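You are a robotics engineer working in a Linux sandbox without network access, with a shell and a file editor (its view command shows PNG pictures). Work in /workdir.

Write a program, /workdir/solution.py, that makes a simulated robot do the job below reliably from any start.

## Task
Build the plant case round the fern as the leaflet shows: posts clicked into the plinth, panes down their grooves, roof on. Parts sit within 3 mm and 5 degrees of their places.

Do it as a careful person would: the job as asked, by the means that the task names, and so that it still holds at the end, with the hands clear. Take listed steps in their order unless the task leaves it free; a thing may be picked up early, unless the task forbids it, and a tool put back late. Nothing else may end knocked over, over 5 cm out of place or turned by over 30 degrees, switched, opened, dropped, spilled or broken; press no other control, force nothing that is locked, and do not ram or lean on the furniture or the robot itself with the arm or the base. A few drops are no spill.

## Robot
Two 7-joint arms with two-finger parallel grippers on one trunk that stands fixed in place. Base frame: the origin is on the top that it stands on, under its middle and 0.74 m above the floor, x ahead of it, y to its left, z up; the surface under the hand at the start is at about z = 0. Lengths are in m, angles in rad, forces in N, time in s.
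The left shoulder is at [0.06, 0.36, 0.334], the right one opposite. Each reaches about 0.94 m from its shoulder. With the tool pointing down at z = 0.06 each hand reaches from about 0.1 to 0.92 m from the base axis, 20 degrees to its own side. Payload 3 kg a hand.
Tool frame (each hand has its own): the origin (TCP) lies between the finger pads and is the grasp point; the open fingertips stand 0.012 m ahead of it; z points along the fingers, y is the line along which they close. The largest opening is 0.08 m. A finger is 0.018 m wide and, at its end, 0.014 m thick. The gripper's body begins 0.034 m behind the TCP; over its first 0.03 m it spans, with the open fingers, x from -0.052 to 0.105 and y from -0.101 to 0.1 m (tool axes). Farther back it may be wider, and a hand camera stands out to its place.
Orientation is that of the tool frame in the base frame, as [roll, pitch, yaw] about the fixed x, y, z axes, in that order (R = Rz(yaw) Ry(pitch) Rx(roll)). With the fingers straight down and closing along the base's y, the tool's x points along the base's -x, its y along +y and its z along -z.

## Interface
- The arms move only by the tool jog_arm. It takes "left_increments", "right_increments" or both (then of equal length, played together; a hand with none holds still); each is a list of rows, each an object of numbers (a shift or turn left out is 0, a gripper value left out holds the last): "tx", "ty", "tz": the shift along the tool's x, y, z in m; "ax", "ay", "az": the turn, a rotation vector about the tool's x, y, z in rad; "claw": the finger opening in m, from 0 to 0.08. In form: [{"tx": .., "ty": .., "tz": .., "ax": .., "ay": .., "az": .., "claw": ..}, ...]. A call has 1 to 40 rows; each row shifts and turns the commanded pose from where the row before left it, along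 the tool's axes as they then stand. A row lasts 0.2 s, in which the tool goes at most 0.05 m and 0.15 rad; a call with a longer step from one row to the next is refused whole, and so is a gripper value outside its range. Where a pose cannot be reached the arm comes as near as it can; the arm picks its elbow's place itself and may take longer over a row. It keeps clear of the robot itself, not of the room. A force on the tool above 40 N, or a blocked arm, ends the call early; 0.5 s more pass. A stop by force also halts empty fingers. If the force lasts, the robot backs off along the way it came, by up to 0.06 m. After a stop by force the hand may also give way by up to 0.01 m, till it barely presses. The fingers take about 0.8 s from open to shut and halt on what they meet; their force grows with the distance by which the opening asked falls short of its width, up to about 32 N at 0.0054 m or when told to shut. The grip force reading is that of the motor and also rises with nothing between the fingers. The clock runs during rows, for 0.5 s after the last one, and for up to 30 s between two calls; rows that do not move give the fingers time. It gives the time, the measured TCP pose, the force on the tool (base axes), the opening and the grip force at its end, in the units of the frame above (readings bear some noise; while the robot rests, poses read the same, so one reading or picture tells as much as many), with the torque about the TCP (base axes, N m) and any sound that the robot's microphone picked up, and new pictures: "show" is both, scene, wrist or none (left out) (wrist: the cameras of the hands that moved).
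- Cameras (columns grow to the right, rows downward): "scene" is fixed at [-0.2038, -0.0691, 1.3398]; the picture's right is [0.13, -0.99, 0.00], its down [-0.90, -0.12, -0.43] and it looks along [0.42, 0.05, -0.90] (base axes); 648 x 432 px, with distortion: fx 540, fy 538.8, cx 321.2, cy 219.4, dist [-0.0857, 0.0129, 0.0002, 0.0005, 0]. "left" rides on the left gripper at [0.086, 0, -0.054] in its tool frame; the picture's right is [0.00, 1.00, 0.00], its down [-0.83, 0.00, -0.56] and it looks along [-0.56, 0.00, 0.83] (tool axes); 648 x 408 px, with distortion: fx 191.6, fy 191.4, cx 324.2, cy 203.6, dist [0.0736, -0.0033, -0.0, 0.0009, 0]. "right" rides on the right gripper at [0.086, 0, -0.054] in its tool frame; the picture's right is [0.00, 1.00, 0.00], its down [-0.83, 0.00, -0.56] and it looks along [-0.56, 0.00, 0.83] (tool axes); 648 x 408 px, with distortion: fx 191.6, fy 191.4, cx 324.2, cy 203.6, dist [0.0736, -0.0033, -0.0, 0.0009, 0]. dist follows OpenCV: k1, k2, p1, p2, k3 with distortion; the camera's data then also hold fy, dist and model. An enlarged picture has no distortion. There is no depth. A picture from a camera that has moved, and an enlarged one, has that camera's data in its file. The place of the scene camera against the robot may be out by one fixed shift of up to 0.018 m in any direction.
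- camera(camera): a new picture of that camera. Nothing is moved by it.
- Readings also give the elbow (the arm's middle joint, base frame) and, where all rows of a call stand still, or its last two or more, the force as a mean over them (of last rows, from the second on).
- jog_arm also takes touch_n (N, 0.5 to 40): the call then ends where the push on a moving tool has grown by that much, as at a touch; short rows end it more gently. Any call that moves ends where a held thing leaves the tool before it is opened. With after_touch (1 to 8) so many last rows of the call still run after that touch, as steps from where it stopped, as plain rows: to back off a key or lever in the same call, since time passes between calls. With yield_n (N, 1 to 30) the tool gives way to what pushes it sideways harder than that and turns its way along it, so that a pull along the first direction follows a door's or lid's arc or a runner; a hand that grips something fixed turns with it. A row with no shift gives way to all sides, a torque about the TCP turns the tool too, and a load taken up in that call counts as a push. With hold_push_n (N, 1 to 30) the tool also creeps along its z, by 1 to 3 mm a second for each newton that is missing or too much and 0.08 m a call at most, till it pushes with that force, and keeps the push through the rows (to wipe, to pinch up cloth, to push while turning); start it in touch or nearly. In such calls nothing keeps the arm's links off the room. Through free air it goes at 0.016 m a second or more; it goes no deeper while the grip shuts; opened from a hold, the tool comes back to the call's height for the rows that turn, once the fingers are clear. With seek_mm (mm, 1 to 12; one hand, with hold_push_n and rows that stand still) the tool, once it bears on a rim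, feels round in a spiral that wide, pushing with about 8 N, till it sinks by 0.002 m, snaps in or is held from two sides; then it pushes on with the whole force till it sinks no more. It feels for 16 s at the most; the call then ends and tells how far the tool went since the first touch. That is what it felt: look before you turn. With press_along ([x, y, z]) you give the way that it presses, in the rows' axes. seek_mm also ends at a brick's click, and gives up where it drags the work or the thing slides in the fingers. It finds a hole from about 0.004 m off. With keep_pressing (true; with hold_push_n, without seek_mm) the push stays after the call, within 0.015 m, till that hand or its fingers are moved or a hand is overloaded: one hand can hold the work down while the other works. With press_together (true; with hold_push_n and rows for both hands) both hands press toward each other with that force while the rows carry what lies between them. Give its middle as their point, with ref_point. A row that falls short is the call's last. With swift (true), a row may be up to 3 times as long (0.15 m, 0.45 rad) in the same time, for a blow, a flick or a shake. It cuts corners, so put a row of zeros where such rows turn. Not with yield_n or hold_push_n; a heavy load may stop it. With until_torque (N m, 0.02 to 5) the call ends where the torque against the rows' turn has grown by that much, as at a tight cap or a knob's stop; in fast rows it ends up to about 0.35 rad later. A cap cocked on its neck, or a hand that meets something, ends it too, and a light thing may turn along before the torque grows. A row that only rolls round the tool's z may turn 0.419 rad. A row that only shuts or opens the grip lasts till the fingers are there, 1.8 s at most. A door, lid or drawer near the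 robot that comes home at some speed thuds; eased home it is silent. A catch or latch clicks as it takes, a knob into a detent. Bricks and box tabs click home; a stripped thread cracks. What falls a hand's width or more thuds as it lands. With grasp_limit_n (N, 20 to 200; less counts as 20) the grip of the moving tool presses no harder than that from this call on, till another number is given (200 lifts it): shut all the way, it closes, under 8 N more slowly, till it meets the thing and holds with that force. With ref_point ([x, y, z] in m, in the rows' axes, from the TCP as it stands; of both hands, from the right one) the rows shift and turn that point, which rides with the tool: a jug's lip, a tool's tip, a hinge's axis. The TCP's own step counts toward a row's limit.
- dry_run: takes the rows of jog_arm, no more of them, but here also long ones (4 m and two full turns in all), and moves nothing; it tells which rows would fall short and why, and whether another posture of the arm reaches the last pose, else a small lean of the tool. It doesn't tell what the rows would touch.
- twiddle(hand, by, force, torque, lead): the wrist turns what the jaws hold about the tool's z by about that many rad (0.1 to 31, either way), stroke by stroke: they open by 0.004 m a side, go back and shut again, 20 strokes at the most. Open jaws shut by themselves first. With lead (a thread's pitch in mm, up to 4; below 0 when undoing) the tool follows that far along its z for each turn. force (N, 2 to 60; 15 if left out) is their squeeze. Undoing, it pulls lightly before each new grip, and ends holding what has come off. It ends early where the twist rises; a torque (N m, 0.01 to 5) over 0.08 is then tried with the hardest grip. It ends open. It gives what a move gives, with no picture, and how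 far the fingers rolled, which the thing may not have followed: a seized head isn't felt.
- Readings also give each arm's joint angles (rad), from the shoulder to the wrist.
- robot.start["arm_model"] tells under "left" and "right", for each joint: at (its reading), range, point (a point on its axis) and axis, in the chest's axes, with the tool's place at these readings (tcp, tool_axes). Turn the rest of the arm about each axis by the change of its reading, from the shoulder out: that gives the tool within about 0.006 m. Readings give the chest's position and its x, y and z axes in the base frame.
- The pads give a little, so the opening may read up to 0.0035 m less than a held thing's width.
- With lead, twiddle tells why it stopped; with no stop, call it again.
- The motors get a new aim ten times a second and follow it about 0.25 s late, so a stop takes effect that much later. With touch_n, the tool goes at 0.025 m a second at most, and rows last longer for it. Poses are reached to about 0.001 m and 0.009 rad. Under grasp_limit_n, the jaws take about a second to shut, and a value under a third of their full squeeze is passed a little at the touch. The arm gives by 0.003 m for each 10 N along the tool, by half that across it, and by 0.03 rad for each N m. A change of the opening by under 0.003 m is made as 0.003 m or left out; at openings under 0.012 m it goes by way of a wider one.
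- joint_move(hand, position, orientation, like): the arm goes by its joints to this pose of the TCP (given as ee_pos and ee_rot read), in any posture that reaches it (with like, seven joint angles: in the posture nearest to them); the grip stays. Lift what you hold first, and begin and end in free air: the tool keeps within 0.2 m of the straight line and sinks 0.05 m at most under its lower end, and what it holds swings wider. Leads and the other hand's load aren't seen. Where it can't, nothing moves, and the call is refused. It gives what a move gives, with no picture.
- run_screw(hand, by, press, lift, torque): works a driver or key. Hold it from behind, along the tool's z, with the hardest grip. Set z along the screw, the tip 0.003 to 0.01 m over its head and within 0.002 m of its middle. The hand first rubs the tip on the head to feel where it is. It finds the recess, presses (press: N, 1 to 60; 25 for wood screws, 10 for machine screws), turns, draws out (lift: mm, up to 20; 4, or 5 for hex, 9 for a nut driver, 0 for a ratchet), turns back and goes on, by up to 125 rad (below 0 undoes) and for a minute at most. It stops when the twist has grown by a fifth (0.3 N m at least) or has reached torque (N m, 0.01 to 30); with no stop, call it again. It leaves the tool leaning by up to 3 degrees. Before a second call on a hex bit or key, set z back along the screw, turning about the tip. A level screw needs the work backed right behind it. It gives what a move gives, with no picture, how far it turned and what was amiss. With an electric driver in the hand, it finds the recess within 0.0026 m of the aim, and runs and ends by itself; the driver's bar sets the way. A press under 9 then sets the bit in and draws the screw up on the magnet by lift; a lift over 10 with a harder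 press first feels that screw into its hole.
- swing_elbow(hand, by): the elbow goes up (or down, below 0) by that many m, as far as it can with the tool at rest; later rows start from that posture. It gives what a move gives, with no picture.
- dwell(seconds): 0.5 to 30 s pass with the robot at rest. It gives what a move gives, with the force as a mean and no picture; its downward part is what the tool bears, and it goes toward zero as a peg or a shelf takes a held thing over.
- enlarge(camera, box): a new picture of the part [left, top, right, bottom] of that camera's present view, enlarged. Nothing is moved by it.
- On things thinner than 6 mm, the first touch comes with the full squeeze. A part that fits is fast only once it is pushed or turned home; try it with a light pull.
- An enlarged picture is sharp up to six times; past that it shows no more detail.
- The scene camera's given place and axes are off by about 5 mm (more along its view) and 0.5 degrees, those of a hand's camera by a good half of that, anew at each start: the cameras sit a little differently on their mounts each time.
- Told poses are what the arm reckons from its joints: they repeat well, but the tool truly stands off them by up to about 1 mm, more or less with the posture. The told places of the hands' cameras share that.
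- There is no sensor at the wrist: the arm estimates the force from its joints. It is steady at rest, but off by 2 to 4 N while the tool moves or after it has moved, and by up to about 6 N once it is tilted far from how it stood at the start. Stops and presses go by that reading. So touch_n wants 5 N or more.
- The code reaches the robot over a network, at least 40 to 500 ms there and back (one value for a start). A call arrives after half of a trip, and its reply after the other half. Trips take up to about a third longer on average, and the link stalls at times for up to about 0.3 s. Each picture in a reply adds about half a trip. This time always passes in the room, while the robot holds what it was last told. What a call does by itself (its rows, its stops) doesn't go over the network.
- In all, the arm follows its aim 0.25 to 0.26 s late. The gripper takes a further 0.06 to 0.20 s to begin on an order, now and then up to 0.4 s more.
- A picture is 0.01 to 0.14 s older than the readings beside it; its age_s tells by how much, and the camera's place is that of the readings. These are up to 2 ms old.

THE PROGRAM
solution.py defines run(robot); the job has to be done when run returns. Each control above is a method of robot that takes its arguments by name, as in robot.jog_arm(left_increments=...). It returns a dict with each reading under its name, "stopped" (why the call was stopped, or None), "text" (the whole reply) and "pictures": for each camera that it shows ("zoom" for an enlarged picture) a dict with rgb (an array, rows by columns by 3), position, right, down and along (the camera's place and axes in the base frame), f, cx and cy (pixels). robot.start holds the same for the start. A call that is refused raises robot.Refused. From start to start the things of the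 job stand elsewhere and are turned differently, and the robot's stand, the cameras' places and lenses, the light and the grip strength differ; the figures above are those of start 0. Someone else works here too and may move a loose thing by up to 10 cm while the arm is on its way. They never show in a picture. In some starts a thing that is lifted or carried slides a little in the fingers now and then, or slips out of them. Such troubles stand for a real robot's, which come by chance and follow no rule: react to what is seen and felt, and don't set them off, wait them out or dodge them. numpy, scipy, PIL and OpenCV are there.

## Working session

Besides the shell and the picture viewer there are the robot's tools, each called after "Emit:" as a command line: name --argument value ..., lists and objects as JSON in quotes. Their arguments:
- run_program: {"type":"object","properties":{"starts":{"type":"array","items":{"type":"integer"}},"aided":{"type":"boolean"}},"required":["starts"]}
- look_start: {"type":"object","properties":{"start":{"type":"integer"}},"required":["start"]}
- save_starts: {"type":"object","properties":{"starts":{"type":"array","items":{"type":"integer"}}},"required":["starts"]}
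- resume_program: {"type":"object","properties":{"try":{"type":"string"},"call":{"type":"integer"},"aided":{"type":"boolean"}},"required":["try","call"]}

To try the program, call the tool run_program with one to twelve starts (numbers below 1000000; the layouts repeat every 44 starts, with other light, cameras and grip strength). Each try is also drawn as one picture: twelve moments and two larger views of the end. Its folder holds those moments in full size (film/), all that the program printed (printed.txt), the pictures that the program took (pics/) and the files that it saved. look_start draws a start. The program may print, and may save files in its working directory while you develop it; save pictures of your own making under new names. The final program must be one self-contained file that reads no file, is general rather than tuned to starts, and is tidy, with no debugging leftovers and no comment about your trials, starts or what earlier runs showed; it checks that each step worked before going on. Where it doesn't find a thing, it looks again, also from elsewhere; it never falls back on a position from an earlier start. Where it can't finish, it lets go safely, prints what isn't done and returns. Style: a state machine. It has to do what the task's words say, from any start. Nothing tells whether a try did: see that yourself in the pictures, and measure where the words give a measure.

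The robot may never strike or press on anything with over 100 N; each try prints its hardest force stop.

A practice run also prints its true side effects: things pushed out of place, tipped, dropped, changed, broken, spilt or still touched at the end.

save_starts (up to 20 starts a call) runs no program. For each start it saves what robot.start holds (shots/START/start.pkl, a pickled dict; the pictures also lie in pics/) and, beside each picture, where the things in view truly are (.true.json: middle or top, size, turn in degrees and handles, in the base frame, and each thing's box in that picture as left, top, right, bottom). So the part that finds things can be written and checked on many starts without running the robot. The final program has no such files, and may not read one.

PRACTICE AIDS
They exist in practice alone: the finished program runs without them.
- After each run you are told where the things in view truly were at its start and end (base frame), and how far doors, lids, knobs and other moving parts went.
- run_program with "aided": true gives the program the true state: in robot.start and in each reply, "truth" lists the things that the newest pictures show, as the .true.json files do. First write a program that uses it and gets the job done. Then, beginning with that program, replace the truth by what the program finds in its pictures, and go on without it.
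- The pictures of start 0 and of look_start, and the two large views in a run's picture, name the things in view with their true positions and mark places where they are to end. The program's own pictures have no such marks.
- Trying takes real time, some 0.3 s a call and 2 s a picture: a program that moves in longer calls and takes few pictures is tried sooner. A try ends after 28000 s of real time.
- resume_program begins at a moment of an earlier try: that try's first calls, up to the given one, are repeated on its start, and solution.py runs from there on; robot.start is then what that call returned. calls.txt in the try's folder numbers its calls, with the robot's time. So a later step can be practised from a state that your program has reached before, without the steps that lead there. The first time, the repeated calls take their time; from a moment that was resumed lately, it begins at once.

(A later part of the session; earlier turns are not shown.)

```bash
cd /workdir && cat dev/m2_vision.py dev/m2b_find.py
```

```text
# ---------------------------------------------------------------- shapes

class Shape:
    """What a thing looks like: straight edges, round sides, and the convex solids that hide what is behind them."""

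    def __init__(self):
        self.edges, self.rounds, self.solids = np.zeros((0, 2, 3)), [], []

    def line(self, points):
        points = np.array(points, float)
        self.edges = np.vstack([self.edges, np.stack([points[:-1], points[1:]], 1)])

    def square(self, x, y, half_x, half_y, z):
        self.line([(x + a * half_x, y + b * half_y, z) for a, b in CORNERS + CORNERS[:1]])

    def circle(self, radius, z):
        angle = np.linspace(0, 2 * np.pi, 37)
        self.line(np.c_[radius * np.cos(angle), radius * np.sin(angle), np.full(37, z)])

    def box(self, x, y, half_x, half_y, bottom, top, edges=True):
        self.solids.append((np.vstack([np.eye(3), -np.eye(3)]),
                            np.array([x + half_x, y + half_y, top, half_x - x, half_y - y, -bottom])))
        if edges:
            self.square(x, y, half_x, half_y, bottom)
            self.square(x, y, half_x, half_y, top)
            for a, b in CORNERS:
                self.line([(x + a * half_x, y + b * half_y, z) for z in (bottom, top)])

    def drum(self, bottom, low_radius, top, high_radius, edges=True):
        angle = np.arange(16) * np.pi / 8
        slope = (high_radius - low_radius) / (top - bottom)
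        self.solids.append((np.vstack([np.c_[np.cos(angle), np.sin(angle), np.full(16, -slope)], EZ, -EZ]),
                            np.r_[np.full(16, 0.98 * low_radius - slope * bottom), top, -bottom]))
        if edges:
            self.circle(low_radius, bottom)
            self.circle(high_radius, top)
            self.rod(EZ * bottom, EZ * top, low_radius, high_radius)

    def rod(self, a, b, radius_a, radius_b):
        self.rounds.append((np.array(a), np.array(b), radius_a, radius_b))

    def add(self, other, pose, edges=True):
        """Takes in another shape at a pose; without its edges it only hides."""
        for normals, offsets in other.solids:
            normals = normals @ pose[:3, :3].T
            self.solids.append((normals, offsets + normals @ pose[:3, 3]))
        if edges:
            self.edges = np.vstack([self.edges, carry(pose, other.edges)])

    def outline(self, eye):
        """All edges, with the outlines that the round sides have from there."""
        edges = [self.edges]
        for a, b, radius_a, radius_b in self.rounds:
            axis = unit(b - a)
            height = (eye - a) @ axis
            out = eye - a - height * axis
            cosine = (radius_a + (radius_b - radius_a) * height / np.linalg.norm(b - a)) / np.linalg.norm(out)
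            for side in (-1, 1) if abs(cosine) < 0.95 else ():
                radial = cosine * unit(out) + side * np.sqrt(1 - cosine ** 2) * np.cross(axis, unit(out))
                edges.append([[a + radius_a * radial, b + radius_b * radial]])
        return np.vstack(edges)

    def hides(self, eye, points):
        hidden = np.zeros(len(points), bool)
        for normals, offsets in self.solids:
            room, rate = offsets - 0.0003 - points @ normals.T, (eye - points) @ normals.T + 1e-12
            cut = room / rate
            hidden |= np.where(rate < 0, cut, 0).max(1) < np.where(rate > 0, cut, 1).min(1)
        return hidden


CORNERS = [(1, 1), (-1, 1), (-1, -1), (1, -1)]
PLINTH_HALF, PLINTH_TOP, RING_TOP = (0.0966, 0.0766), 0.022, 0.0296
SOCKET = np.array([0.08, 0.06])
POST_HEIGHT, PEG_HEIGHT, PANE_HEIGHT = 0.150, 0.015, 0.131
ROOF_HALF = (0.0937, 0.0737)


def plinth_shape():
    shape = Shape()
    shape.box(0, 0, *PLINTH_HALF, 0, PLINTH_TOP - 0.0002)
    for corner in CORNERS:
        shape.square(*SOCKET * corner, 0.0062, 0.0062, PLINTH_TOP)
    for radius in (0.0254, 0.0292):
        shape.circle(radius, RING_TOP)
    return shape


def fern_shape():
    shape = Shape()
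    shape.drum(0, 0.0238, 0.0367, 0.0261, edges=False)
    shape.circle(0.0238, 0)
    shape.rod(EZ * 0, EZ * 0.0367, 0.0238, 0.0261)
    shape.drum(0.0367, 0.0274, 0.0502, 0.0275)
    shape.circle(0.0244, 0.0502)
    shape.drum(0.058, 0.018, 0.098, 0.018, edges=False)
    return shape


def post_shape():
    """Four bars round a core, on a peg; their bevels make them look a little short and thin."""
    shape = Shape()
    shape.box(0, 0, 0.0055, 0.0055, 0, PEG_HEIGHT)
    shape.box(0, 0, 0.0045, 0.0045, PEG_HEIGHT, 0.149, edges=False)
    for a, b in CORNERS:
        shape.box(0.00585 * a, 0.00585 * b, 0.00295, 0.00295, 0.0153, 0.149)
    for quarter in range(4):
        shape.line(carry(upright((0, 0, 0.149), quarter * 90 * DEG), [(0.0045, -0.0025, 0), (0.0045, 0.0025, 0)]))
    return shape


def pane_shape(half):
    shape = Shape()
    shape.box(0, 0, half - 0.0073, 0.0039, 0.1175, 0.1301)
    for side in (-1, 1):
        shape.box(side * (half - 0.0041), 0, 0.0038, 0.0017, 0, 0.1304)
    return shape


def roof_shape():
    shape = Shape()
    shape.box(0, 0, *ROOF_HALF, 0, 0.011)
    for a, b in CORNERS:
        shape.rod((0.0857 * a, 0.0657 * b, 0.0121), (0.028 * a, 0, 0.0485), 0.002, 0.002)
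    for side in (-1, 1):
        shape.line([(x, 0.0039 * side, 0.049) for x in (-0.026, 0.026)])
    shape.drum(0.056, 0.011, 0.076, 0.011, edges=False)
    return shape


def gripper_shape(opening):
    shape = Shape()
    shape.box(0, 0, 0.023, 0.11, -0.15, -0.031, edges=False)
    for side in (-1, 1):
        shape.box(0, side * (opening / 2 + 0.007), 0.0115, 0.0085, -0.04, 0.0135, edges=False)
        shape.box(0, side * (opening / 2 + 0.014), 0.013, 0.012, -0.04, -0.006, edges=False)
        shape.box(0, side * (opening / 2 + 0.017), 0.013, 0.015, -0.04, -0.018, edges=False)
    return shape


class Body:
    """A shape at a pose: in the base frame, or in the tool's if it is held. Doubt: of the shift, then of the turn."""

    def __init__(self, shape, pose, doubt=None, held=False):
        self.shape, self.pose, self.doubt, self.held = shape, pose, doubt, held
        self.support = self.seen = 0.0


# ---------------------------------------------------------------- pictures

def nudge(change, pivot=np.zeros(3)):
    """The small motion (shift, turn) about a pivot, as a pose."""
    rotation = turn(change[3:])
    return frame(change[:3] + pivot - rotation @ pivot, rotation)


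def motion_rates(levers):
    """How points at these levers move with a small shift and turn: (points, 3, 6)."""
    return np.concatenate([np.tile(np.eye(3), (len(levers), 1, 1)),
                           np.cross(np.eye(3), levers[:, None]).transpose(0, 2, 1)], 2)


def pick_pixels(image, pixels):
    pixels = np.asarray(pixels, np.float32)
    return cv2.remap(image, pixels[..., 0], pixels[..., 1], cv2.INTER_LINEAR)


class View:
    """A picture of a hand's camera, with the tool's pose and opening at that time."""

    def __init__(self, picture, arm):
        self.rgb, self.arm = picture["rgb"].astype(np.float32), arm
        self.tool, self.gripper = arm.pose, gripper_shape(arm.opening)
        axes = np.array([picture["right"], picture["down"], picture["along"]]).T
        self.told = frame(picture["position"], turn(turn_of(axes)))
        self.focal = np.array([picture["f"], picture.get("fy") or picture["f"]])
        self.centre = np.array([picture["cx"], picture["cy"]]) - 0.5
        self.lens = np.zeros(5) if picture.get("dist") is None else np.array(picture["dist"])
        self.size = np.array(self.rgb.shape[1::-1])
        smooth = cv2.GaussianBlur(self.rgb, (0, 0), 0.9)
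        slope = cv2.Scharr(smooth, -1, 1, 0) / 32 + 1j * cv2.Scharr(smooth, -1, 0, 1) / 32
        double = (slope ** 2).mean(2)
        self.grain = 0.8 + 2.5 * np.sqrt(np.median(np.abs(double)))
        self.contrast = np.dstack([double.real, double.imag]).astype(np.float32)
        self.edginess = self.contrast / (np.abs(double) + (1.5 * self.grain) ** 2)[..., None].astype(np.float32)

    @property
    def camera(self):
        return self.told @ self.arm.mount

    def pixels(self, points):
        """Where points, given in the camera's frame, show in the picture."""
        x, y = np.moveaxis(points[..., :2] / np.maximum(points[..., 2:], 1e-3), -1, 0)
        k1, k2, p1, p2, k3 = self.lens
        square = np.minimum(x * x + y * y, 6)
        gain = 1 + square * (k1 + square * (k2 + square * k3))
        return np.stack([x * gain + 2 * p1 * x * y + p2 * (square + 2 * x * x),
                         y * gain + 2 * p2 * x * y + p1 * (square + 2 * y * y)], -1) * self.focal + self.centre

    def covers(self, pixels, margin=4):
        return ((pixels > margin) & (pixels < self.size - 1 - margin)).all(-1)


# ---------------------------------------------------------------- fitting shapes to pictures

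MOUNT_UNKNOWN = np.array([0.003] * 3 + [0.006] * 3)
MOUNT_KNOWN = np.array([0.0002] * 3 + [0.001] * 3)
STANCE_DOUBT = np.array([0.0005] * 3 + [0.001] * 3)


class Trace:
    """The visible edge points of one body in one view, and how they move with the unknowns of a fit."""

    def __init__(self, fit, view, body):
        self.view, self.body = view, body
        camera, pose = fit.camera(view), fit.placed(view, body)
        local = inverse(camera) @ pose
        edges = body.shape.outline(inverse(local)[:3, 3])
        ends = carry(local, edges)
        length = np.linalg.norm(np.diff(view.pixels(ends), axis=1)[:, 0], axis=1)
        counts = np.clip(length / 5, 1, 150).astype(int)
        edge = np.repeat(np.arange(len(edges)), counts)
        share = (np.arange(len(edge)) - np.repeat(np.cumsum(counts) - counts, counts) + 0.5) / counts[edge]
        points = ends[edge, 0] + share[:, None] * (ends[edge, 1] - ends[edge, 0])
        keep = view.covers(view.pixels(points)) & (points[:, 2] > 0.02)
        for shape, place in [(view.gripper, view.tool)] + [(b.shape, fit.placed(view, b)) for b in fit.bodies + fit.others]:
            back = inverse(place) @ camera
            keep[keep] = ~shape.hides(back[:3, 3], carry(back, points[keep]))
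        points, edge = points[keep], edge[keep]
        self.pixels = view.pixels(points)
        lens = np.stack([view.pixels(points + 1e-5 * axis) - self.pixels for axis in np.eye(3)], 2) / 1e-5
        along = (lens @ unit(ends[edge, 1] - ends[edge, 0])[..., None])[..., 0]
        self.normals = unit(along[:, ::-1] * [1, -1] + 1e-9)
        self.double = np.c_[self.normals[:, 0] ** 2 - self.normals[:, 1] ** 2, 2 * self.normals.prod(1)]
        self.scale = np.linalg.norm((self.normals[:, None] @ lens)[:, 0], axis=1)
        self.sigma = np.hypot(0.4, 0.00022 * self.scale)
        shown = np.bincount(edge, minlength=len(edges))[edge]
        self.weight = np.minimum(length / counts, 5)[edge] / 30 / np.sqrt(np.maximum(1, shown / 6))
        self.rates = np.zeros((len(points), 2, fit.state.size))
        self.rates[..., :6] = -lens @ motion_rates(points)
        parent = view.tool if body.held else np.eye(4)
        moved = [(fit.slot[body], parent, fit.pivot(body))]
        for slot, axes, pivot in moved + ([] if body.held else [(fit.slot[view], parent, view.tool[:3, 3])]):
            to_camera = inverse(camera) @ axes
            levers = carry(inverse(to_camera), points) - pivot
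            self.rates[..., 6 * slot:6 * slot + 6] = lens @ to_camera[:3, :3] @ motion_rates(levers)

    def scores(self, changes, blur):
        """How well the edges lie on the picture's after each of the changes."""
        some = slice(None, None, 1 + len(self.pixels) // 250)
        image = cv2.GaussianBlur(self.view.edginess, (0, 0), float(np.clip(blur * np.median(self.scale), 0.5, 12)))
        pixels = self.pixels[some] + np.moveaxis(self.rates[some] @ changes.T, 2, 0)
        return (pick_pixels(image, pixels) * self.double[some]).sum(2) @ self.weight[some] * some.step

    def match(self, change, reach):
        """For each point: the way along its normal to the nearest edge in the picture, and how sure that is."""
        steps = np.linspace(-1, 1, 25)[None] * (reach * self.sigma[:, None] + 0.8)
        start = self.pixels + self.rates @ change
        spots = start[:, None] + steps[..., None] * self.normals[:, None]
        power = (pick_pixels(self.view.contrast, spots) * self.double[:, None]).sum(2)
        strength = np.sqrt(np.maximum(power, 0))
        before, middle, after = strength[:, :-2], strength[:, 1:-1], strength[:, 2:]
        sure = middle ** 2 / (middle ** 2 + (1.5 * self.view.grain) ** 2) * ((middle > before) & (middle >= after))
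        best = np.argmax(sure * np.sqrt(middle) * np.exp(-2.5 * np.linspace(-1, 1, 25)[1:-1] ** 2), 1)
        rows = np.arange(len(best))
        a, b, c = before[rows, best], middle[rows, best], after[rows, best]
        fine = np.clip(0.5 * (a - c) / np.minimum(a - 2 * b + c, -1e-6), -0.5, 0.5) * (steps[:, 1] - steps[:, 0])
        return steps[rows, best + 1] + fine + ((start - self.pixels) * self.normals).sum(1), sure[rows, best]


class Fit:
    """Lays bodies onto the edges in views of one hand. The camera's mount and the arm's true stance give a little."""

    def __init__(self, views, bodies, others=(), mount_doubt=MOUNT_KNOWN):
        self.views, self.bodies, self.others = views, list(bodies), list(others)
        self.slot, doubts = {}, [mount_doubt]
        for k, view in enumerate(views):
            if k == 0 or gap(view.tool, views[k - 1].tool)[0] > 0.03:
                doubts.append(STANCE_DOUBT)
            self.slot[view] = len(doubts) - 1
        for body in self.bodies:
            self.slot[body] = len(doubts)
            doubts.append(np.maximum(body.doubt, 1e-6))
        self.doubt = np.concatenate(doubts)
        self.state = np.zeros(len(self.doubt))
        self.random = np.random.default_rng(0)

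    def part(self, key):
        return self.state.reshape(-1, 6)[self.slot[key]] if key in self.slot else np.zeros(6)

    @property
    def mount_change(self):
        return nudge(self.state[:6])

    def camera(self, view):
        return view.camera @ self.mount_change

    def pivot(self, body):
        middle = np.zeros(3) if body.held else carry(body.pose, body.shape.edges.mean((0, 1)))
        return middle + self.part(body)[:3]

    def own(self, body):
        return nudge(self.part(body), self.pivot(body) - self.part(body)[:3]) @ body.pose

    def placed(self, view, body):
        """The body's pose in the base frame, as the arm reckons it in this view."""
        return (view.tool if body.held else nudge(self.part(view), view.tool[:3, 3])) @ self.own(body)

    def traces(self):
        traces = [Trace(self, view, body) for view in self.views for body in self.bodies]
        return [trace for trace in traces if len(trace.pixels) > 3]

    def search(self, traces):
        """The change of the unknowns, within their doubts, that lays these traces best onto edges."""
        spread = np.median(np.concatenate([np.linalg.norm(t.rates * self.doubt, axis=(1, 2)) / t.scale for t in traces]))
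        best = np.zeros((1, len(self.doubt)))
        for width, keep in ((1.2, 24), (0.3, 8), (0.1, 1)):
            draws = self.random.normal(size=(2400 // len(best), len(best), len(self.doubt))) * width
            draws[0] = 0
            draws = (best + draws).reshape(-1, len(self.doubt))
            score = sum(trace.scores(draws * self.doubt, spread * width / 7) for trace in traces)
            best = draws[np.argsort(-score * np.exp(-0.002 * (draws ** 2).sum(1)))[:keep]]
        return best[0] * self.doubt

    def solve(self, traces, matches, change):
        """Robust least squares for the change of the unknowns."""
        rates = np.vstack([(t.normals[:, None] @ t.rates)[:, 0] / t.sigma[:, None] for t in traces]) * self.doubt
        wanted = np.concatenate([way / t.sigma for t, (way, _) in zip(traces, matches)])
        weight = np.concatenate([t.weight * sure for t, (_, sure) in zip(traces, matches)])
        miss = np.zeros(len(wanted)) if change is None else wanted
        for _ in range(6):
            weighted = rates.T * (weight / (1 + miss ** 2 / 2))
            normal = weighted @ rates + np.eye(len(self.doubt))
            step = np.linalg.solve(normal, weighted @ wanted - self.state / self.doubt)
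            miss = wanted - rates @ step
        self.state += step * self.doubt

    def run(self):
        """Moves the bodies to where the last view shows them, and notes how much of their edges was found."""
        traces = self.traces()
        if traces:
            groups = {}
            for trace in traces:
                groups.setdefault((trace.body, self.slot[trace.view]), []).append(trace)
            changes = {key: self.search(group) for key, group in groups.items()}
            self.solve(traces, [t.match(changes[t.body, self.slot[t.view]], 4) for t in traces], None)
        still = np.zeros(len(self.state))
        for reach in (5, 3.5, 3):
            traces = self.traces()
            if traces:
                self.solve(traces, [trace.match(still, reach) for trace in traces], still)
        traces = self.traces()
        poses = [self.own(body) if body.held else self.placed(self.views[-1], body) for body in self.bodies]
        for body, pose in zip(self.bodies, poses):
            found = body.seen = 0.0
            for trace in traces:
                if trace.body is body:
                    way, sure = trace.match(still, 3)
                    found += trace.weight @ (sure * np.exp(-(way / trace.sigma) ** 2 / 4))
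                    body.seen += trace.weight.sum()
            body.pose, body.support = pose, found / max(body.seen, 1.0)
        self.last = traces
        return self


# ---------------------------------------------------------------- finding things by their colours

GREEN, CLAY, LEAF, BRASS, WARM, DARK, PAPER, WEIGHT = range(8)
CELL = 0.003
CARVE = 0.1             # green counts by its harmonic mean, so one view that misses it carves it away
BENCH = np.array([[-0.12, -0.72], [0.78, 0.75]])


def ramp(value, low, high):
    return np.clip((value - low) / (high - low), 0, 1)


def colour_layers(view):
    """How much each pixel looks like each material, times what the pixel counts for."""
    level = np.log(cv2.GaussianBlur(view.rgb, (0, 0), 0.7) + 10)
    level -= np.median(level[::4, ::4].reshape(-1, 3), 0)
    red, blue, light = level[..., 0] - level[..., 1], level[..., 2] - level[..., 1], level[..., 1]
    grid = np.mgrid[2:view.size[0]:4, 2:view.size[1]:4].T
    rays = cv2.undistortPoints(((grid - view.centre) / view.focal).reshape(-1, 1, 2), np.eye(3), view.lens)[:, 0]
    camera = inverse(view.tool) @ view.camera
    free = ~view.gripper.hides(camera[:3, 3], carry(camera, np.c_[rays, np.ones(len(rays))]))
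    weight = cv2.resize(cv2.erode(free.reshape(grid.shape[:2]).astype(np.float32), None), tuple(view.size))
    layers = [ramp(-red - 0.65 * blue - 0.14 * np.minimum(light, 0), 0.07, 0.17) * ramp(blue, -0.45, -0.3),
              ramp(red, 0.22, 0.34) * ramp(blue, -0.6, -0.4),
              ramp(-red, 0.1, 0.25) * ramp(-blue, 0.2, 0.35),
              ramp(-blue, 0.3, 0.55) * ramp(red, -0.05, 0.05),
              ramp(red - blue, -0.08, 0.25),
              ramp(-light, 0.3, 1.0),
              ramp(light - cv2.GaussianBlur(light, (0, 0), 25), 0.0, 0.2) * ramp(red - blue, 0.25, 0.15),
              np.ones_like(red)]
    layers = np.dstack(layers).astype(np.float32)
    layers[..., GREEN] = 1 / (layers[..., GREEN] + CARVE)
    return layers * weight[..., None]


class Survey:
    """Several wide views, projected onto level sheets above the bench, on which things are sought by their marks."""

    def __init__(self, views):
        self.views, self.layers, self.sheets = views, [colour_layers(view) for view in views], {}
        self.grid = np.moveaxis(np.mgrid[BENCH[0, 0]:BENCH[1, 0]:CELL, BENCH[0, 1]:BENCH[1, 1]:CELL], 0, 2)

    def sheet(self, level):
        if level not in self.sheets:
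            points = np.dstack([self.grid, np.full(self.grid.shape[:2], level * 0.005)]).astype(np.float32)
            total = 0
            for view, layers in zip(self.views, self.layers):
                local = carry(inverse(view.camera).astype(np.float32), points)
                pixels = view.pixels(local)
                nearness = (0.3 / np.linalg.norm(local, axis=2, keepdims=True)) ** 2
                total = total + np.dstack([pick_pixels(half, pixels) for half in np.dsplit(layers, 2)]) * nearness
            sheet = np.moveaxis(total / (total[..., WEIGHT:] + 0.03), 2, 0).astype(np.float32, order="C")
            sheet[GREEN] = 1 / (sheet[GREEN] + (1 - sheet[WEIGHT]) * 2) - CARVE
            self.sheets[level] = sheet
        return self.sheets[level]

    def nearest_views(self, point):
        views = [view for view in self.views if view.covers(view.pixels(carry(inverse(view.camera), point)), 20)]
        return sorted(views, key=lambda view: np.linalg.norm(view.camera[:3, 3] - point))[:3]

    def score(self, marks, pose):
        """How well the marks show at one pose."""
        total = 0.0
        for point, (material, weight) in zip(carry(pose, marks[:, :3]), marks[:, 3:]):
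            i, j = np.clip(np.round((point[:2] - BENCH[0]) / CELL).astype(int), 0, np.array(self.grid.shape[:2]) - 1)
            total += weight * self.sheet(round(point[2] / 0.005))[int(material)][i, j]
        return total / np.maximum(marks[:, 4], 0).sum()

    def find(self, marks, rests, count=1, taken=()):
        """The best (score, pose) pairs for marks (x, y, z, material, weight) among the rests, anywhere on the bench."""
        border = 45
        rows, columns = np.array(self.grid.shape[:2]) - 2 * border
        best, which = np.full((rows, columns), -np.inf, np.float32), np.zeros((rows, columns), int)
        for k, rest in enumerate(rests):
            score = np.zeros((rows, columns), np.float32)
            for (x, y, z), (material, weight) in zip(carry(rest, marks[:, :3]), marks[:, 3:]):
                i, j = border + round(x / CELL), border + round(y / CELL)
                sheet = self.sheet(round(z / 0.005))[int(material)]
                score += np.float32(weight) * sheet[i:i + rows, j:j + columns]
            which[score > best] = k
            best = np.maximum(best, score)
        places = np.dstack([self.grid[border:-border, border:-border], np.zeros((rows, columns))])
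        if len(taken):
            best[block_distance(places + 0.001 * UP, taken) <= 0] = -np.inf
        found = []
        for _ in range(count if rests else 0):
            at = np.unravel_index(np.argmax(best), best.shape)
            found.append((best[at] / np.maximum(marks[:, 4], 0).sum(), shifted(rests[which[at]], places[at])))
            best[np.linalg.norm(places - places[at], axis=2) < 0.03] = -np.inf
        return found


def spots(material, weight, points):
    """Marks at these points that share one weight."""
    return np.array([(*point, material, weight / len(points)) for point in points])


def round_about(radius, z, count=8, x=0.0, y=0.0):
    return [(x + radius * np.cos(a), y + radius * np.sin(a), z) for a in np.arange(count) * 2 * np.pi / count]


def turned(rest, period, step):
    return [upright((0, 0, 0), yaw * DEG) @ rest for yaw in np.arange(0, period, step)]


PLINTH_MARKS = np.vstack([
    spots(WARM, 1, round_about(0.0273, 0.029, 12)),
    spots(WARM, -1, round_about(0.04, PLINTH_TOP) + [(0.06 * a, 0.045 * b, PLINTH_TOP) for a, b in CORNERS]),
    spots(DARK, 1, [(*SOCKET * corner, PLINTH_TOP) for corner in CORNERS]),
    spots(DARK, -1, [(*(SOCKET - back) * corner, PLINTH_TOP) for corner in CORNERS for back in 0.016 * np.eye(2)])])
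FERN_MARKS = np.vstack([
    spots(CLAY, 2, [point for z in (0.008, 0.022, 0.036) for point in round_about(0.016, z, 6)]),
    spots(CLAY, -1.5, round_about(0.04, 0.025) + [(0, 0, -0.02), (0, 0, 0.075)]),
    spots(LEAF, 1, [(0, 0, z) for z in (0.07, 0.08, 0.09)])])
POST_MARKS = np.vstack([
    spots(GREEN, 1, [(0, 0, z) for z in (0.03, 0.06, 0.09, 0.12)]),
    spots(GREEN, 1, round_about(0.006, 0.148, 4)),
    spots(GREEN, -1.5, round_about(0.021, 0.148) + round_about(0.021, 0.1, 4) + [(0, 0, 0.175)])])
ROOF_MARKS = np.vstack([
    spots(GREEN, 2, [(x, 0.067 * b, 0.011) for x in np.linspace(-0.085, 0.085, 5) for b in (-1, 1)]
          + [(0.087 * a, y, 0.011) for y in (-0.035, 0, 0.035) for a in (-1, 1)]),
    spots(GREEN, -2, [(x, y * b, 0.011) for x in (-0.05, 0, 0.05) for y in (0.045, 0.084) for b in (-1, 1)]
          + [(x * a, y, 0.011) for y in (-0.03, 0.03) for x in (0.062, 0.104) for a in (-1, 1)]),
    spots(BRASS, 1, round_about(0.004, 0.066, 4))])
LEAFLET_HALF, LEAFLET_SLOPE, LEAFLET_TOP = 0.21, 0.51, 0.265
LEAFLET_MARKS = np.vstack([
    spots(PAPER, 1, [(0.004, y, 0.008) for y in np.linspace(-0.13, 0.13, 9)]),
    spots(PAPER, -1, [(-0.012, y, 0.0) for y in np.linspace(-0.13, 0.13, 9)])])


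def pane_marks(half):
    rail = np.linspace(-half + 0.01, half - 0.01, 7)
    return np.vstack([
        spots(GREEN, 1, [(x, 0, 0.127) for x in rail]),
        spots(GREEN, 1, [(side * (half - 0.005), 0, z) for side in (-1, 1) for z in (0.04, 0.07, 0.1)]),
        spots(GREEN, -0.7, [(x, y, 0.131) for x in rail[1::2] for y in (-0.013, 0.013)]),
        spots(GREEN, -0.7, [(side * (half + 0.008), 0, z) for side in (-1, 1) for z in (0.1, 0.127)]),
        spots(GREEN, -0.3, [(x, 0, 0.07) for x in rail[2:5]])])
```

```bash
cd /workdir && cat dev/m3_parts.py dev/rec.py
```

```text
# ---------------------------------------------------------------- the parts

@dataclass(eq=False)
class Grip:
    pose: np.ndarray    # of the tool, in the part's frame
    width: float        # of what the fingers hold
    cost: float = 0.0
    squeeze: float = 200


@dataclass(eq=False)
class Kind:
    """A kind of part. Its frame has the origin under its middle and z along its height."""
    name: str
    shape: Shape
    tiers: list         # boxes that cover it, the widest first: half length, half width, height
    period: int         # degrees about z after which it is the same again
    marks: np.ndarray
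    rests: list         # the ways in which it may stand
    least_merit: float  # of its colours' score times its edges' support, seen from afar
    grips: list
    opening: float      # of the fingers round it
    seats: list         # in the plinth's frame
    depth: float        # how far it sinks into a seat
    rise: float         # how far over a seat it is brought at first
    vantage: tuple = (0.0, 0.006)       # how far back from a seat's mouth, and how far over it, both are seen well
    falls: list = ()            # the ways in which it may lie after a fall
    spare_grips: list = ()      # grips with which it can only be laid aside

    @property
    def size(self):
        return np.max(self.tiers, 0)

    @property
    def corners(self):
        x, y, z = self.size
        return np.array(list(product((-x, x), (-y, y), (0, z))))

    @property
    def balls(self):
        """Middles of balls of BALL radius that fill it."""
        halves = np.maximum(self.size * [1, 1, 0.5] - 0.01, 0)
        spans = [np.linspace(-half, half, 1 + int(np.ceil(half / 0.014))) for half in halves]
        return np.array(list(product(*spans))) + UP * self.size[2] / 2


BALL = 0.016
LYING = turn(EY * 90 * DEG)
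FERN = Kind(
    "fern", fern_shape(), [(0.0275, 0.0275, 0.051), (0.0245, 0.0245, 0.101)], 15, FERN_MARKS,
    rests=[frame(UP * 0.004), frame(UP * PLINTH_TOP)] + turned(frame(UP * 0.028, LYING), 360, 15), least_merit=0.09,
    grips=[Grip(hand_down(UP * 0.042, 0, tilt * DEG), 0.0542, cost, 20) for tilt, cost in ((65, 0.0), (61, 1.5), (72, 2.0))]
    + [Grip(hand_down(UP * height, 0, tilt * DEG), 0.049, 12, 20) for height, tilt in ((0.076, 0), (0.081, 22))],
    opening=0.074, seats=[frame(UP * PLINTH_TOP)], depth=0.0076, rise=0.05,
    spare_grips=[Grip(hand_down(UP * height, 0, tilt * DEG) @ upright((0, 0, 0), roll), width, cost)
                 for height, tilt, width, cost in ((0.042, 100, 0.0542, 0), (0.02, 100, 0.0495, 1), (0.02, 128, 0.0495, 1))
                 for roll in (0, np.pi)])


def lying_grip(height, tilt, cost):
    """A grip on a lying post that keeps the fingertips off the bench."""
    back = 0.012 * abs(np.sin(tilt * DEG)) + 0.009 * abs(np.cos(tilt * DEG)) - 0.007
    return Grip(hand_down([np.sign(tilt) * back, 0, height], 0, tilt * DEG), 0.018, cost)


POST = Kind(
    "post", post_shape(), [(0.009, 0.009, POST_HEIGHT)], 90, POST_MARKS, rests=[frame(UP * 0.01)], least_merit=0.2,
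    grips=[Grip(hand_down(UP * height, 0, tilt * DEG), 0.018, cost) for height, tilt, cost in (
        (0.126, 0, 0), (0.126, 20, 0), (0.126, 40, 0.5), (0.135, 25, 2), (0.135, 45, 2.5))]
    + [lying_grip(0.126, -45, 8), lying_grip(0.11, -52, 9)],
    opening=0.04, seats=[frame([*SOCKET * corner, PLINTH_TOP - PEG_HEIGHT]) for corner in CORNERS], depth=PEG_HEIGHT, rise=0.17,
    falls=[rest for height in (0.012, 0.025) for rest in turned(frame([-0.08, 0, height], LYING), 180, 4)],
    spare_grips=[lying_grip(height, tilt, 30 * abs(height - 0.08)) for height in (0.035, 0.08, 0.125) for tilt in (-90, 90)])
LONG_PANE, SHORT_PANE = (Kind(
    name, pane_shape(half), [(half, 0.004, PANE_HEIGHT)], 180, pane_marks(half),
    rests=turned(frame(UP * BOARD), 180, 5), least_merit=0.15,
    grips=[Grip(hand_down([0.0545 - half, 0, 0.107]), 0.004)],      # under the rail, where the camera sees the pane's end
    opening=0.024, seats=[upright((side * x, side * y, PLINTH_TOP), yaw) for side in (1, -1)],
    depth=POST_HEIGHT - PEG_HEIGHT, rise=0.18, vantage=(0.009, 0.015))
    for name, half, x, y, yaw in (("long pane", 0.0745, 0, SOCKET[1], 0), ("short pane", 0.0545, SOCKET[0], 0, 90 * DEG)))
ROOF = Kind(
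    "roof", roof_shape(), [(*ROOF_HALF, 0.022), (0.072, 0.051, 0.037), (0.05, 0.026, 0.052), (0.012, 0.012, 0.076)], 180, ROOF_MARKS,
    rests=turned(frame(UP * BOARD), 180, 4), least_merit=0.15,
    grips=[Grip(hand_down(UP * 0.065, 90 * DEG), 0.022)],       # the camera then sees past its long side
    opening=0.05, seats=[frame(UP * POST_HEIGHT)], depth=0.007, rise=0.052, vantage=(0.035, 0.015),
    falls=turned(frame(UP * 0.154), 180, 4))
PANES = (LONG_PANE, SHORT_PANE)
RACKS = {POST: ((0.03, 0.03), 0.027), **dict.fromkeys(PANES, ((0.042, 0.015), 0.037))}      # half sizes, height
KINDS = [FERN, POST, LONG_PANE, SHORT_PANE, ROOF]       # in the leaflet's order


def room_taken(kind, pose, margin=0.0):
    """Upright blocks that cover a part."""
    level = upright(pose[:3, 3] * [1, 1, 0], np.arctan2(*pose[1::-1, np.argmin(np.abs(pose[2, ::2])) * 2]))
    blocks = []
    for x, y, z in kind.tiers:
        corners = carry(inverse(level) @ pose, list(product((-x, x), (-y, y), (0, z))))
        low, high = corners.min(0), corners.max(0)
        blocks.append(block(level @ frame((low + high) / 2), (high - low)[:2] / 2, high[2], radius=margin))
    return blocks


def doubt(across, up, lean, spin):
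    return np.array([across, across, up, lean * DEG, lean * DEG, spin * DEG])


def nearest_turn(kind, pose, like):
    """Of the poses in which the part looks as it does at this one, the one that is nearest to another."""
    twist = yaw_of(inverse(pose) @ like)
    return pose @ upright((0, 0, 0), twist if kind is FERN else twist - wrap(twist, kind.period * DEG))


def standoff(tool):
    """From where the hand comes to a grip, and where it goes from it: from the side if it lies that flat."""
    return tool @ frame(-EZ * 0.06) if lean_of(tool) < 125 * DEG else shifted(tool, UP * 0.07)


@dataclass
class Way:
    """How the hand gets to a part at a pose, and away with it; or back the other way."""
    cost: float
    index: int = 0              # which of the poses it serves
    pose: np.ndarray = None     # of the part, turned as the grip needs it
    posture: np.ndarray = None  # where the way begins


LIFT = 0.05     # a part is drawn up this far from where it was taken


def best_way(arm, kind, grip, poses, blocks, rise=None, extra=None, **how):
    """The cheapest way for an arm to take a part from one of the poses or, from a rise above it, to put it there."""
    options = [(k, pose @ upright((0, 0, 0), yaw * DEG)) for k, pose in enumerate(poses) for yaw in range(0, 360, kind.period)]
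    options = [(k, pose) for k, pose in options if (pose @ grip)[2, 2] < 0.1 and abs((pose @ grip)[2, 1]) < 0.55]
    if not options:
        return Way(np.inf)
    ways = [[shifted(pose @ grip, UP * (rise or LIFT)), pose @ grip, standoff(pose @ grip)] for _, pose in options]
    costs, postures = arm.postures([way[::-1] for way in ways] if rise else ways, blocks, kind.opening, NO_LOAD, **how)
    costs += [10 * abs(way[1][2, 1]) + (extra[k] if extra else 0) for way, (k, _) in zip(ways, options)]
    best = np.argmin(costs)
    return Way(costs[best], *options[best], postures[best])


class Part(Body):
    def __init__(self, kind, pose):
        super().__init__(kind.shape, pose)
        self.kind, self.seat, self.origin = kind, None, pose

    @property
    def middle(self):
        return carry(self.pose, UP * self.kind.size[2] / 2)

    @property
    def lies(self):
        return lean_of(self.pose) > 30 * DEG

    def guesses(self):
        """The poses in which it would look much the same from afar."""
        if self.kind is not POST:
            return [self.pose]
        if self.lies:
            return [self.pose, self.pose @ frame(UP * (POST_HEIGHT + PEG_HEIGHT), turn(EY * np.pi))]
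        return [self.pose @ upright((0, 0, 0), twist * DEG) for twist in (0, -30, 30)]

    def locate(self, views, guesses, others=(), scales=(1, 0.4)):
        """Fits the loose part to the views, from the best of the guesses."""
        kind = self.kind
        if self.lies:
            spread = doubt(0.004, 0.004, 6, 5)
        elif kind in (FERN, ROOF):
            spread = doubt(0.004, 0.004, 1.5, 0 if kind is FERN else 5)
        else:
            spread = doubt(0.004, 0.0015, 0.7, 10 if kind is POST else 5)
        bodies = [Body(kind.shape, guess) for guess in guesses]
        for body, scale in product(bodies, scales):
            body.doubt = scale * spread
            FIT(Fit(views, [body], others).run())
        best = max(bodies, key=lambda body: body.support)
        self.pose, self.support = nearest_turn(kind, best.pose, self.pose), best.support

    def locate_in_hand(self, view, grip):
        """Fits the held part to a view. Between the pads it may have slid down or swung, but no more than that."""
        taken = inverse(grip)
        change = self.pose @ grip
        last = frame(change[:3, 3] * [1, 0, 1], turn(EY * turn_of(change[:3, :3])[1])) @ taken
        guesses = [last] + [frame(rotation=turn(EY * swing * DEG)) @ last for swing in (-8, 8)]
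        guesses += [frame(rotation=last[:3, :3] @ grip[:3, :3]) @ taken @ frame(-UP * slide) for slide in np.arange(-1, 5) * 0.007]
        bodies = [Body(self.shape, guess, HELD_DOUBT, held=True) for guess in guesses]
        for body in bodies:
            Fit([view], [body]).run()
        bodies[0].support += 0.02
        self.pose = max(bodies, key=lambda body: body.support).pose


HELD_DOUBT = np.array([0.002, 0.0004, 0.002, 0.7 * DEG, 3 * DEG, 0.7 * DEG])

# ---- development only: records pictures and calls
import pickle, time, sys, warnings; warnings.simplefilter('ignore')
np.set_printoptions(precision=4,suppress=True,linewidth=200)
LOG=open('log.txt','w'); REC=[None]
def _pp(p): return '%s rot %s'%(np.round(p[:3,3]*1000,1),np.round(Rotation.from_matrix(p[:3,:3]).as_euler('xyz',degrees=True),2))
def _s(x):
    if isinstance(x,Body): return '<%s %s%s sup %.2f/%.0f>'%(x.kind.name if hasattr(x,'kind') else 'case','held ' if x.held else '',_pp(x.pose),x.support,x.seen)
    if isinstance(x,np.ndarray) and x.shape==(4,4): return _pp(x)
    if isinstance(x,(float,np.floating)): return '%.4f'%x
    return str(x)
NAMES={'fern':'potted button fern','post':'corner post','roof':'hipped roof','long pane':'long pane','short pane':'short pane','case':'slate plinth'}
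def TRACE(*a):
    print('  #',*[_s(x) for x in a],file=LOG,flush=True)
    r=REC[0]
    for x in a:
        if isinstance(x,Body) and r.last.get('truth'):
            k=getattr(x,'kind',None); P=r.job.arm.pose@x.pose if x.held else x.pose; c=carry(P,[0,0,k.size[2]/2 if k else .015])
            T=[t for t in r.last['truth'] if t['name']==NAMES[k.name if k else 'case']]
            if T:
                t=min(T,key=lambda t:np.linalg.norm(t['centre']-c))
                print('    truth',t['name'],t['centre'],'yaw',t['yaw'],'tilt',t['tilt'],'mine-true',np.round((c-t['centre'])*1000,1),'yaw %.1f tilt %.1f'%(yaw_of(P)/DEG,lean_of(P)/DEG),file=LOG,flush=True)
def FIT(f):
    r=REC[0]
    pickle.dump([(t.view.n,t.pixels,(lambda w,s:s*np.exp(-(w/t.sigma)**2/4))(*t.match(np.zeros(len(f.state)),3))) for t in f.last],open('f%03d.pkl'%r.n,'wb'))
    return f
_vi=View.__init__
def _vi2(s,*a): _vi(s,*a); s.n=REC[0].n
View.__init__=_vi2
class Recorder:
    def __init__(s,robot):
        s.robot=robot; s.start=robot.start; s.Refused=robot.Refused; s.last=dict(robot.start); s.n=0; s.job=None; REC[0]=s; s.seen={}
    def __getattr__(s,name):
        def call(**kw):
            f=sys._getframe(1); names=[]
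            while f: names.append(f.f_code.co_name); f=f.f_back
            label=names[names.index('run')-1]
            s.n+=1
            try: r=getattr(s.robot,name)(**kw)
            except s.Refused as e: print(s.n,label,name,'REFUSED',e,{k:np.round(v,2) for k,v in kw.items() if k in('position','like')},'from',np.round(s.last[kw['hand']+'_joint angles'],2) if 'hand' in kw else '',file=LOG,flush=True); s.n-=1; raise
            s.last={**s.last,**r}
            for cam,pic in (r.get('pictures') or {}).items():
                p=dict(pic); p['rgb']=cv2.imencode('.png',pic['rgb'][:,:,::-1])[1]; hand=kw.get('camera',cam); j=s.job
                state=dict(plinth=j.plinth and j.plinth.pose,part=j.part and (j.part.kind.name,j.part.pose,j.part.held),built=[(b.kind.name,b.seat) for b in j.built],loose=[(b.kind.name,b.pose) for b in j.loose])
                pickle.dump(dict(pic=p,hand=hand,label=label,state=state,mount=next((a.mount for a in j.arms if a.hand==hand),np.eye(4)),rep={k:v for k,v in s.last.items() if k not in('pictures','arm_model','text')}),open('v%03d.pkl'%s.n,'wb'))
            h=kw.get('hand') or ('left' if 'left_increments' in kw else 'right' if 'right_increments' in kw else None)
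            how={k:v for k,v in kw.items() if k in('touch_n','box','camera')}
            if h:
                A=[a for a in s.job.arms if a.hand==h][0]; E=(np.array(r[h+'_ee_pos'])-(kw['position'] if 'position' in kw else A.aim[:3,3]))*1000
                how['e']=' '.join('%.1f'%e for e in E)
            if h: print(s.n,label,name[:3],h,'t',r['t'],r[h+'_ee_pos'],r[h+'_ee_rot'],'F',r[h+'_contact_force'],'o',r[h+'_opening'],how or '',(r['stopped'] or '').split(';')[0][:130],'HEARD '+r['heard'] if r.get('heard') else '',file=LOG,flush=True)
            else: print(s.n,label,name,how,'HEARD '+r['heard'] if r.get('heard') else '',file=LOG,flush=True)
            return r
        return call
_print=print
def print(*a,**k):
    _print(*a,**k)
    if 'file' not in k: _print('!!',*a,file=LOG,flush=True)
RESUME=None; FIRST='approach'
def snapshot(j):
    ix=lambda L,x:[k for k,y in enumerate(L) if y is x][0]
    pickle.dump(dict(start=j.robot.start,plinth=j.plinth.pose,room=j.room,racks=j.racks,loose=[(ix(KINDS,p.kind),p.pose) for p in j.loose],built=[(ix(KINDS,p.kind),ix(p.kind.seats,p.seat),p.pose) for p in j.built],
        arms=[(a.mount,a.aim) for a in j.arms],n=j.robot.n,arm=j.arm and ix(j.arms,j.arm),last={k:v for k,v in j.robot.last.items() if k!='pictures'}) | dict(start=None),open('s%03d.pkl'%j.robot.n,'wb'))
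_ap=Job.approach
def approach(j): snapshot(j); return _ap(j)
Job.approach=approach
def run(robot):
    r=Recorder(robot)
    if RESUME:
        S=pickle.load(open('/workdir/runs/%s/s%03d.pkl'%RESUME,'rb')); r.start=pickle.load(open('/workdir/runs/%s/start.pkl'%RESUME[0],'rb')); r.last={**S['last'],**r.last}; r.n=S['n']
    pickle.dump(r.start,open('start.pkl','wb'))
    j=Job(r); r.job=j
    if RESUME:
        j.reply={**j.reply,**r.last}; j.plinth=Body(plinth_shape(),S['plinth']); j.room=S['room']; j.racks=S.get('racks') or [block(p,*RACKS[KINDS[k]]) for k,p in pickle.load(open('/workdir/runs/%s/s031.pkl'%RESUME[0],'rb'))['loose'] if KINDS[k] in RACKS]; j.loose=[Part(KINDS[k],p) for k,p in S['loose']]; j.calibrated=list(j.arms)
        for k,s,p in S['built']: b=Part(KINDS[k],p); b.seat=KINDS[k].seats[s]; j.built.append(b)
        for a,(m,aim) in zip(j.arms,S['arms']): a.mount,a.aim=m,aim
        j.arm=None if S['arm'] is None else j.arms[S['arm']]; j.begin=getattr(j,FIRST)
    j.run(); print('t',r.last['t'],'calls',r.n,'cpu %.0f'%time.process_time())
```

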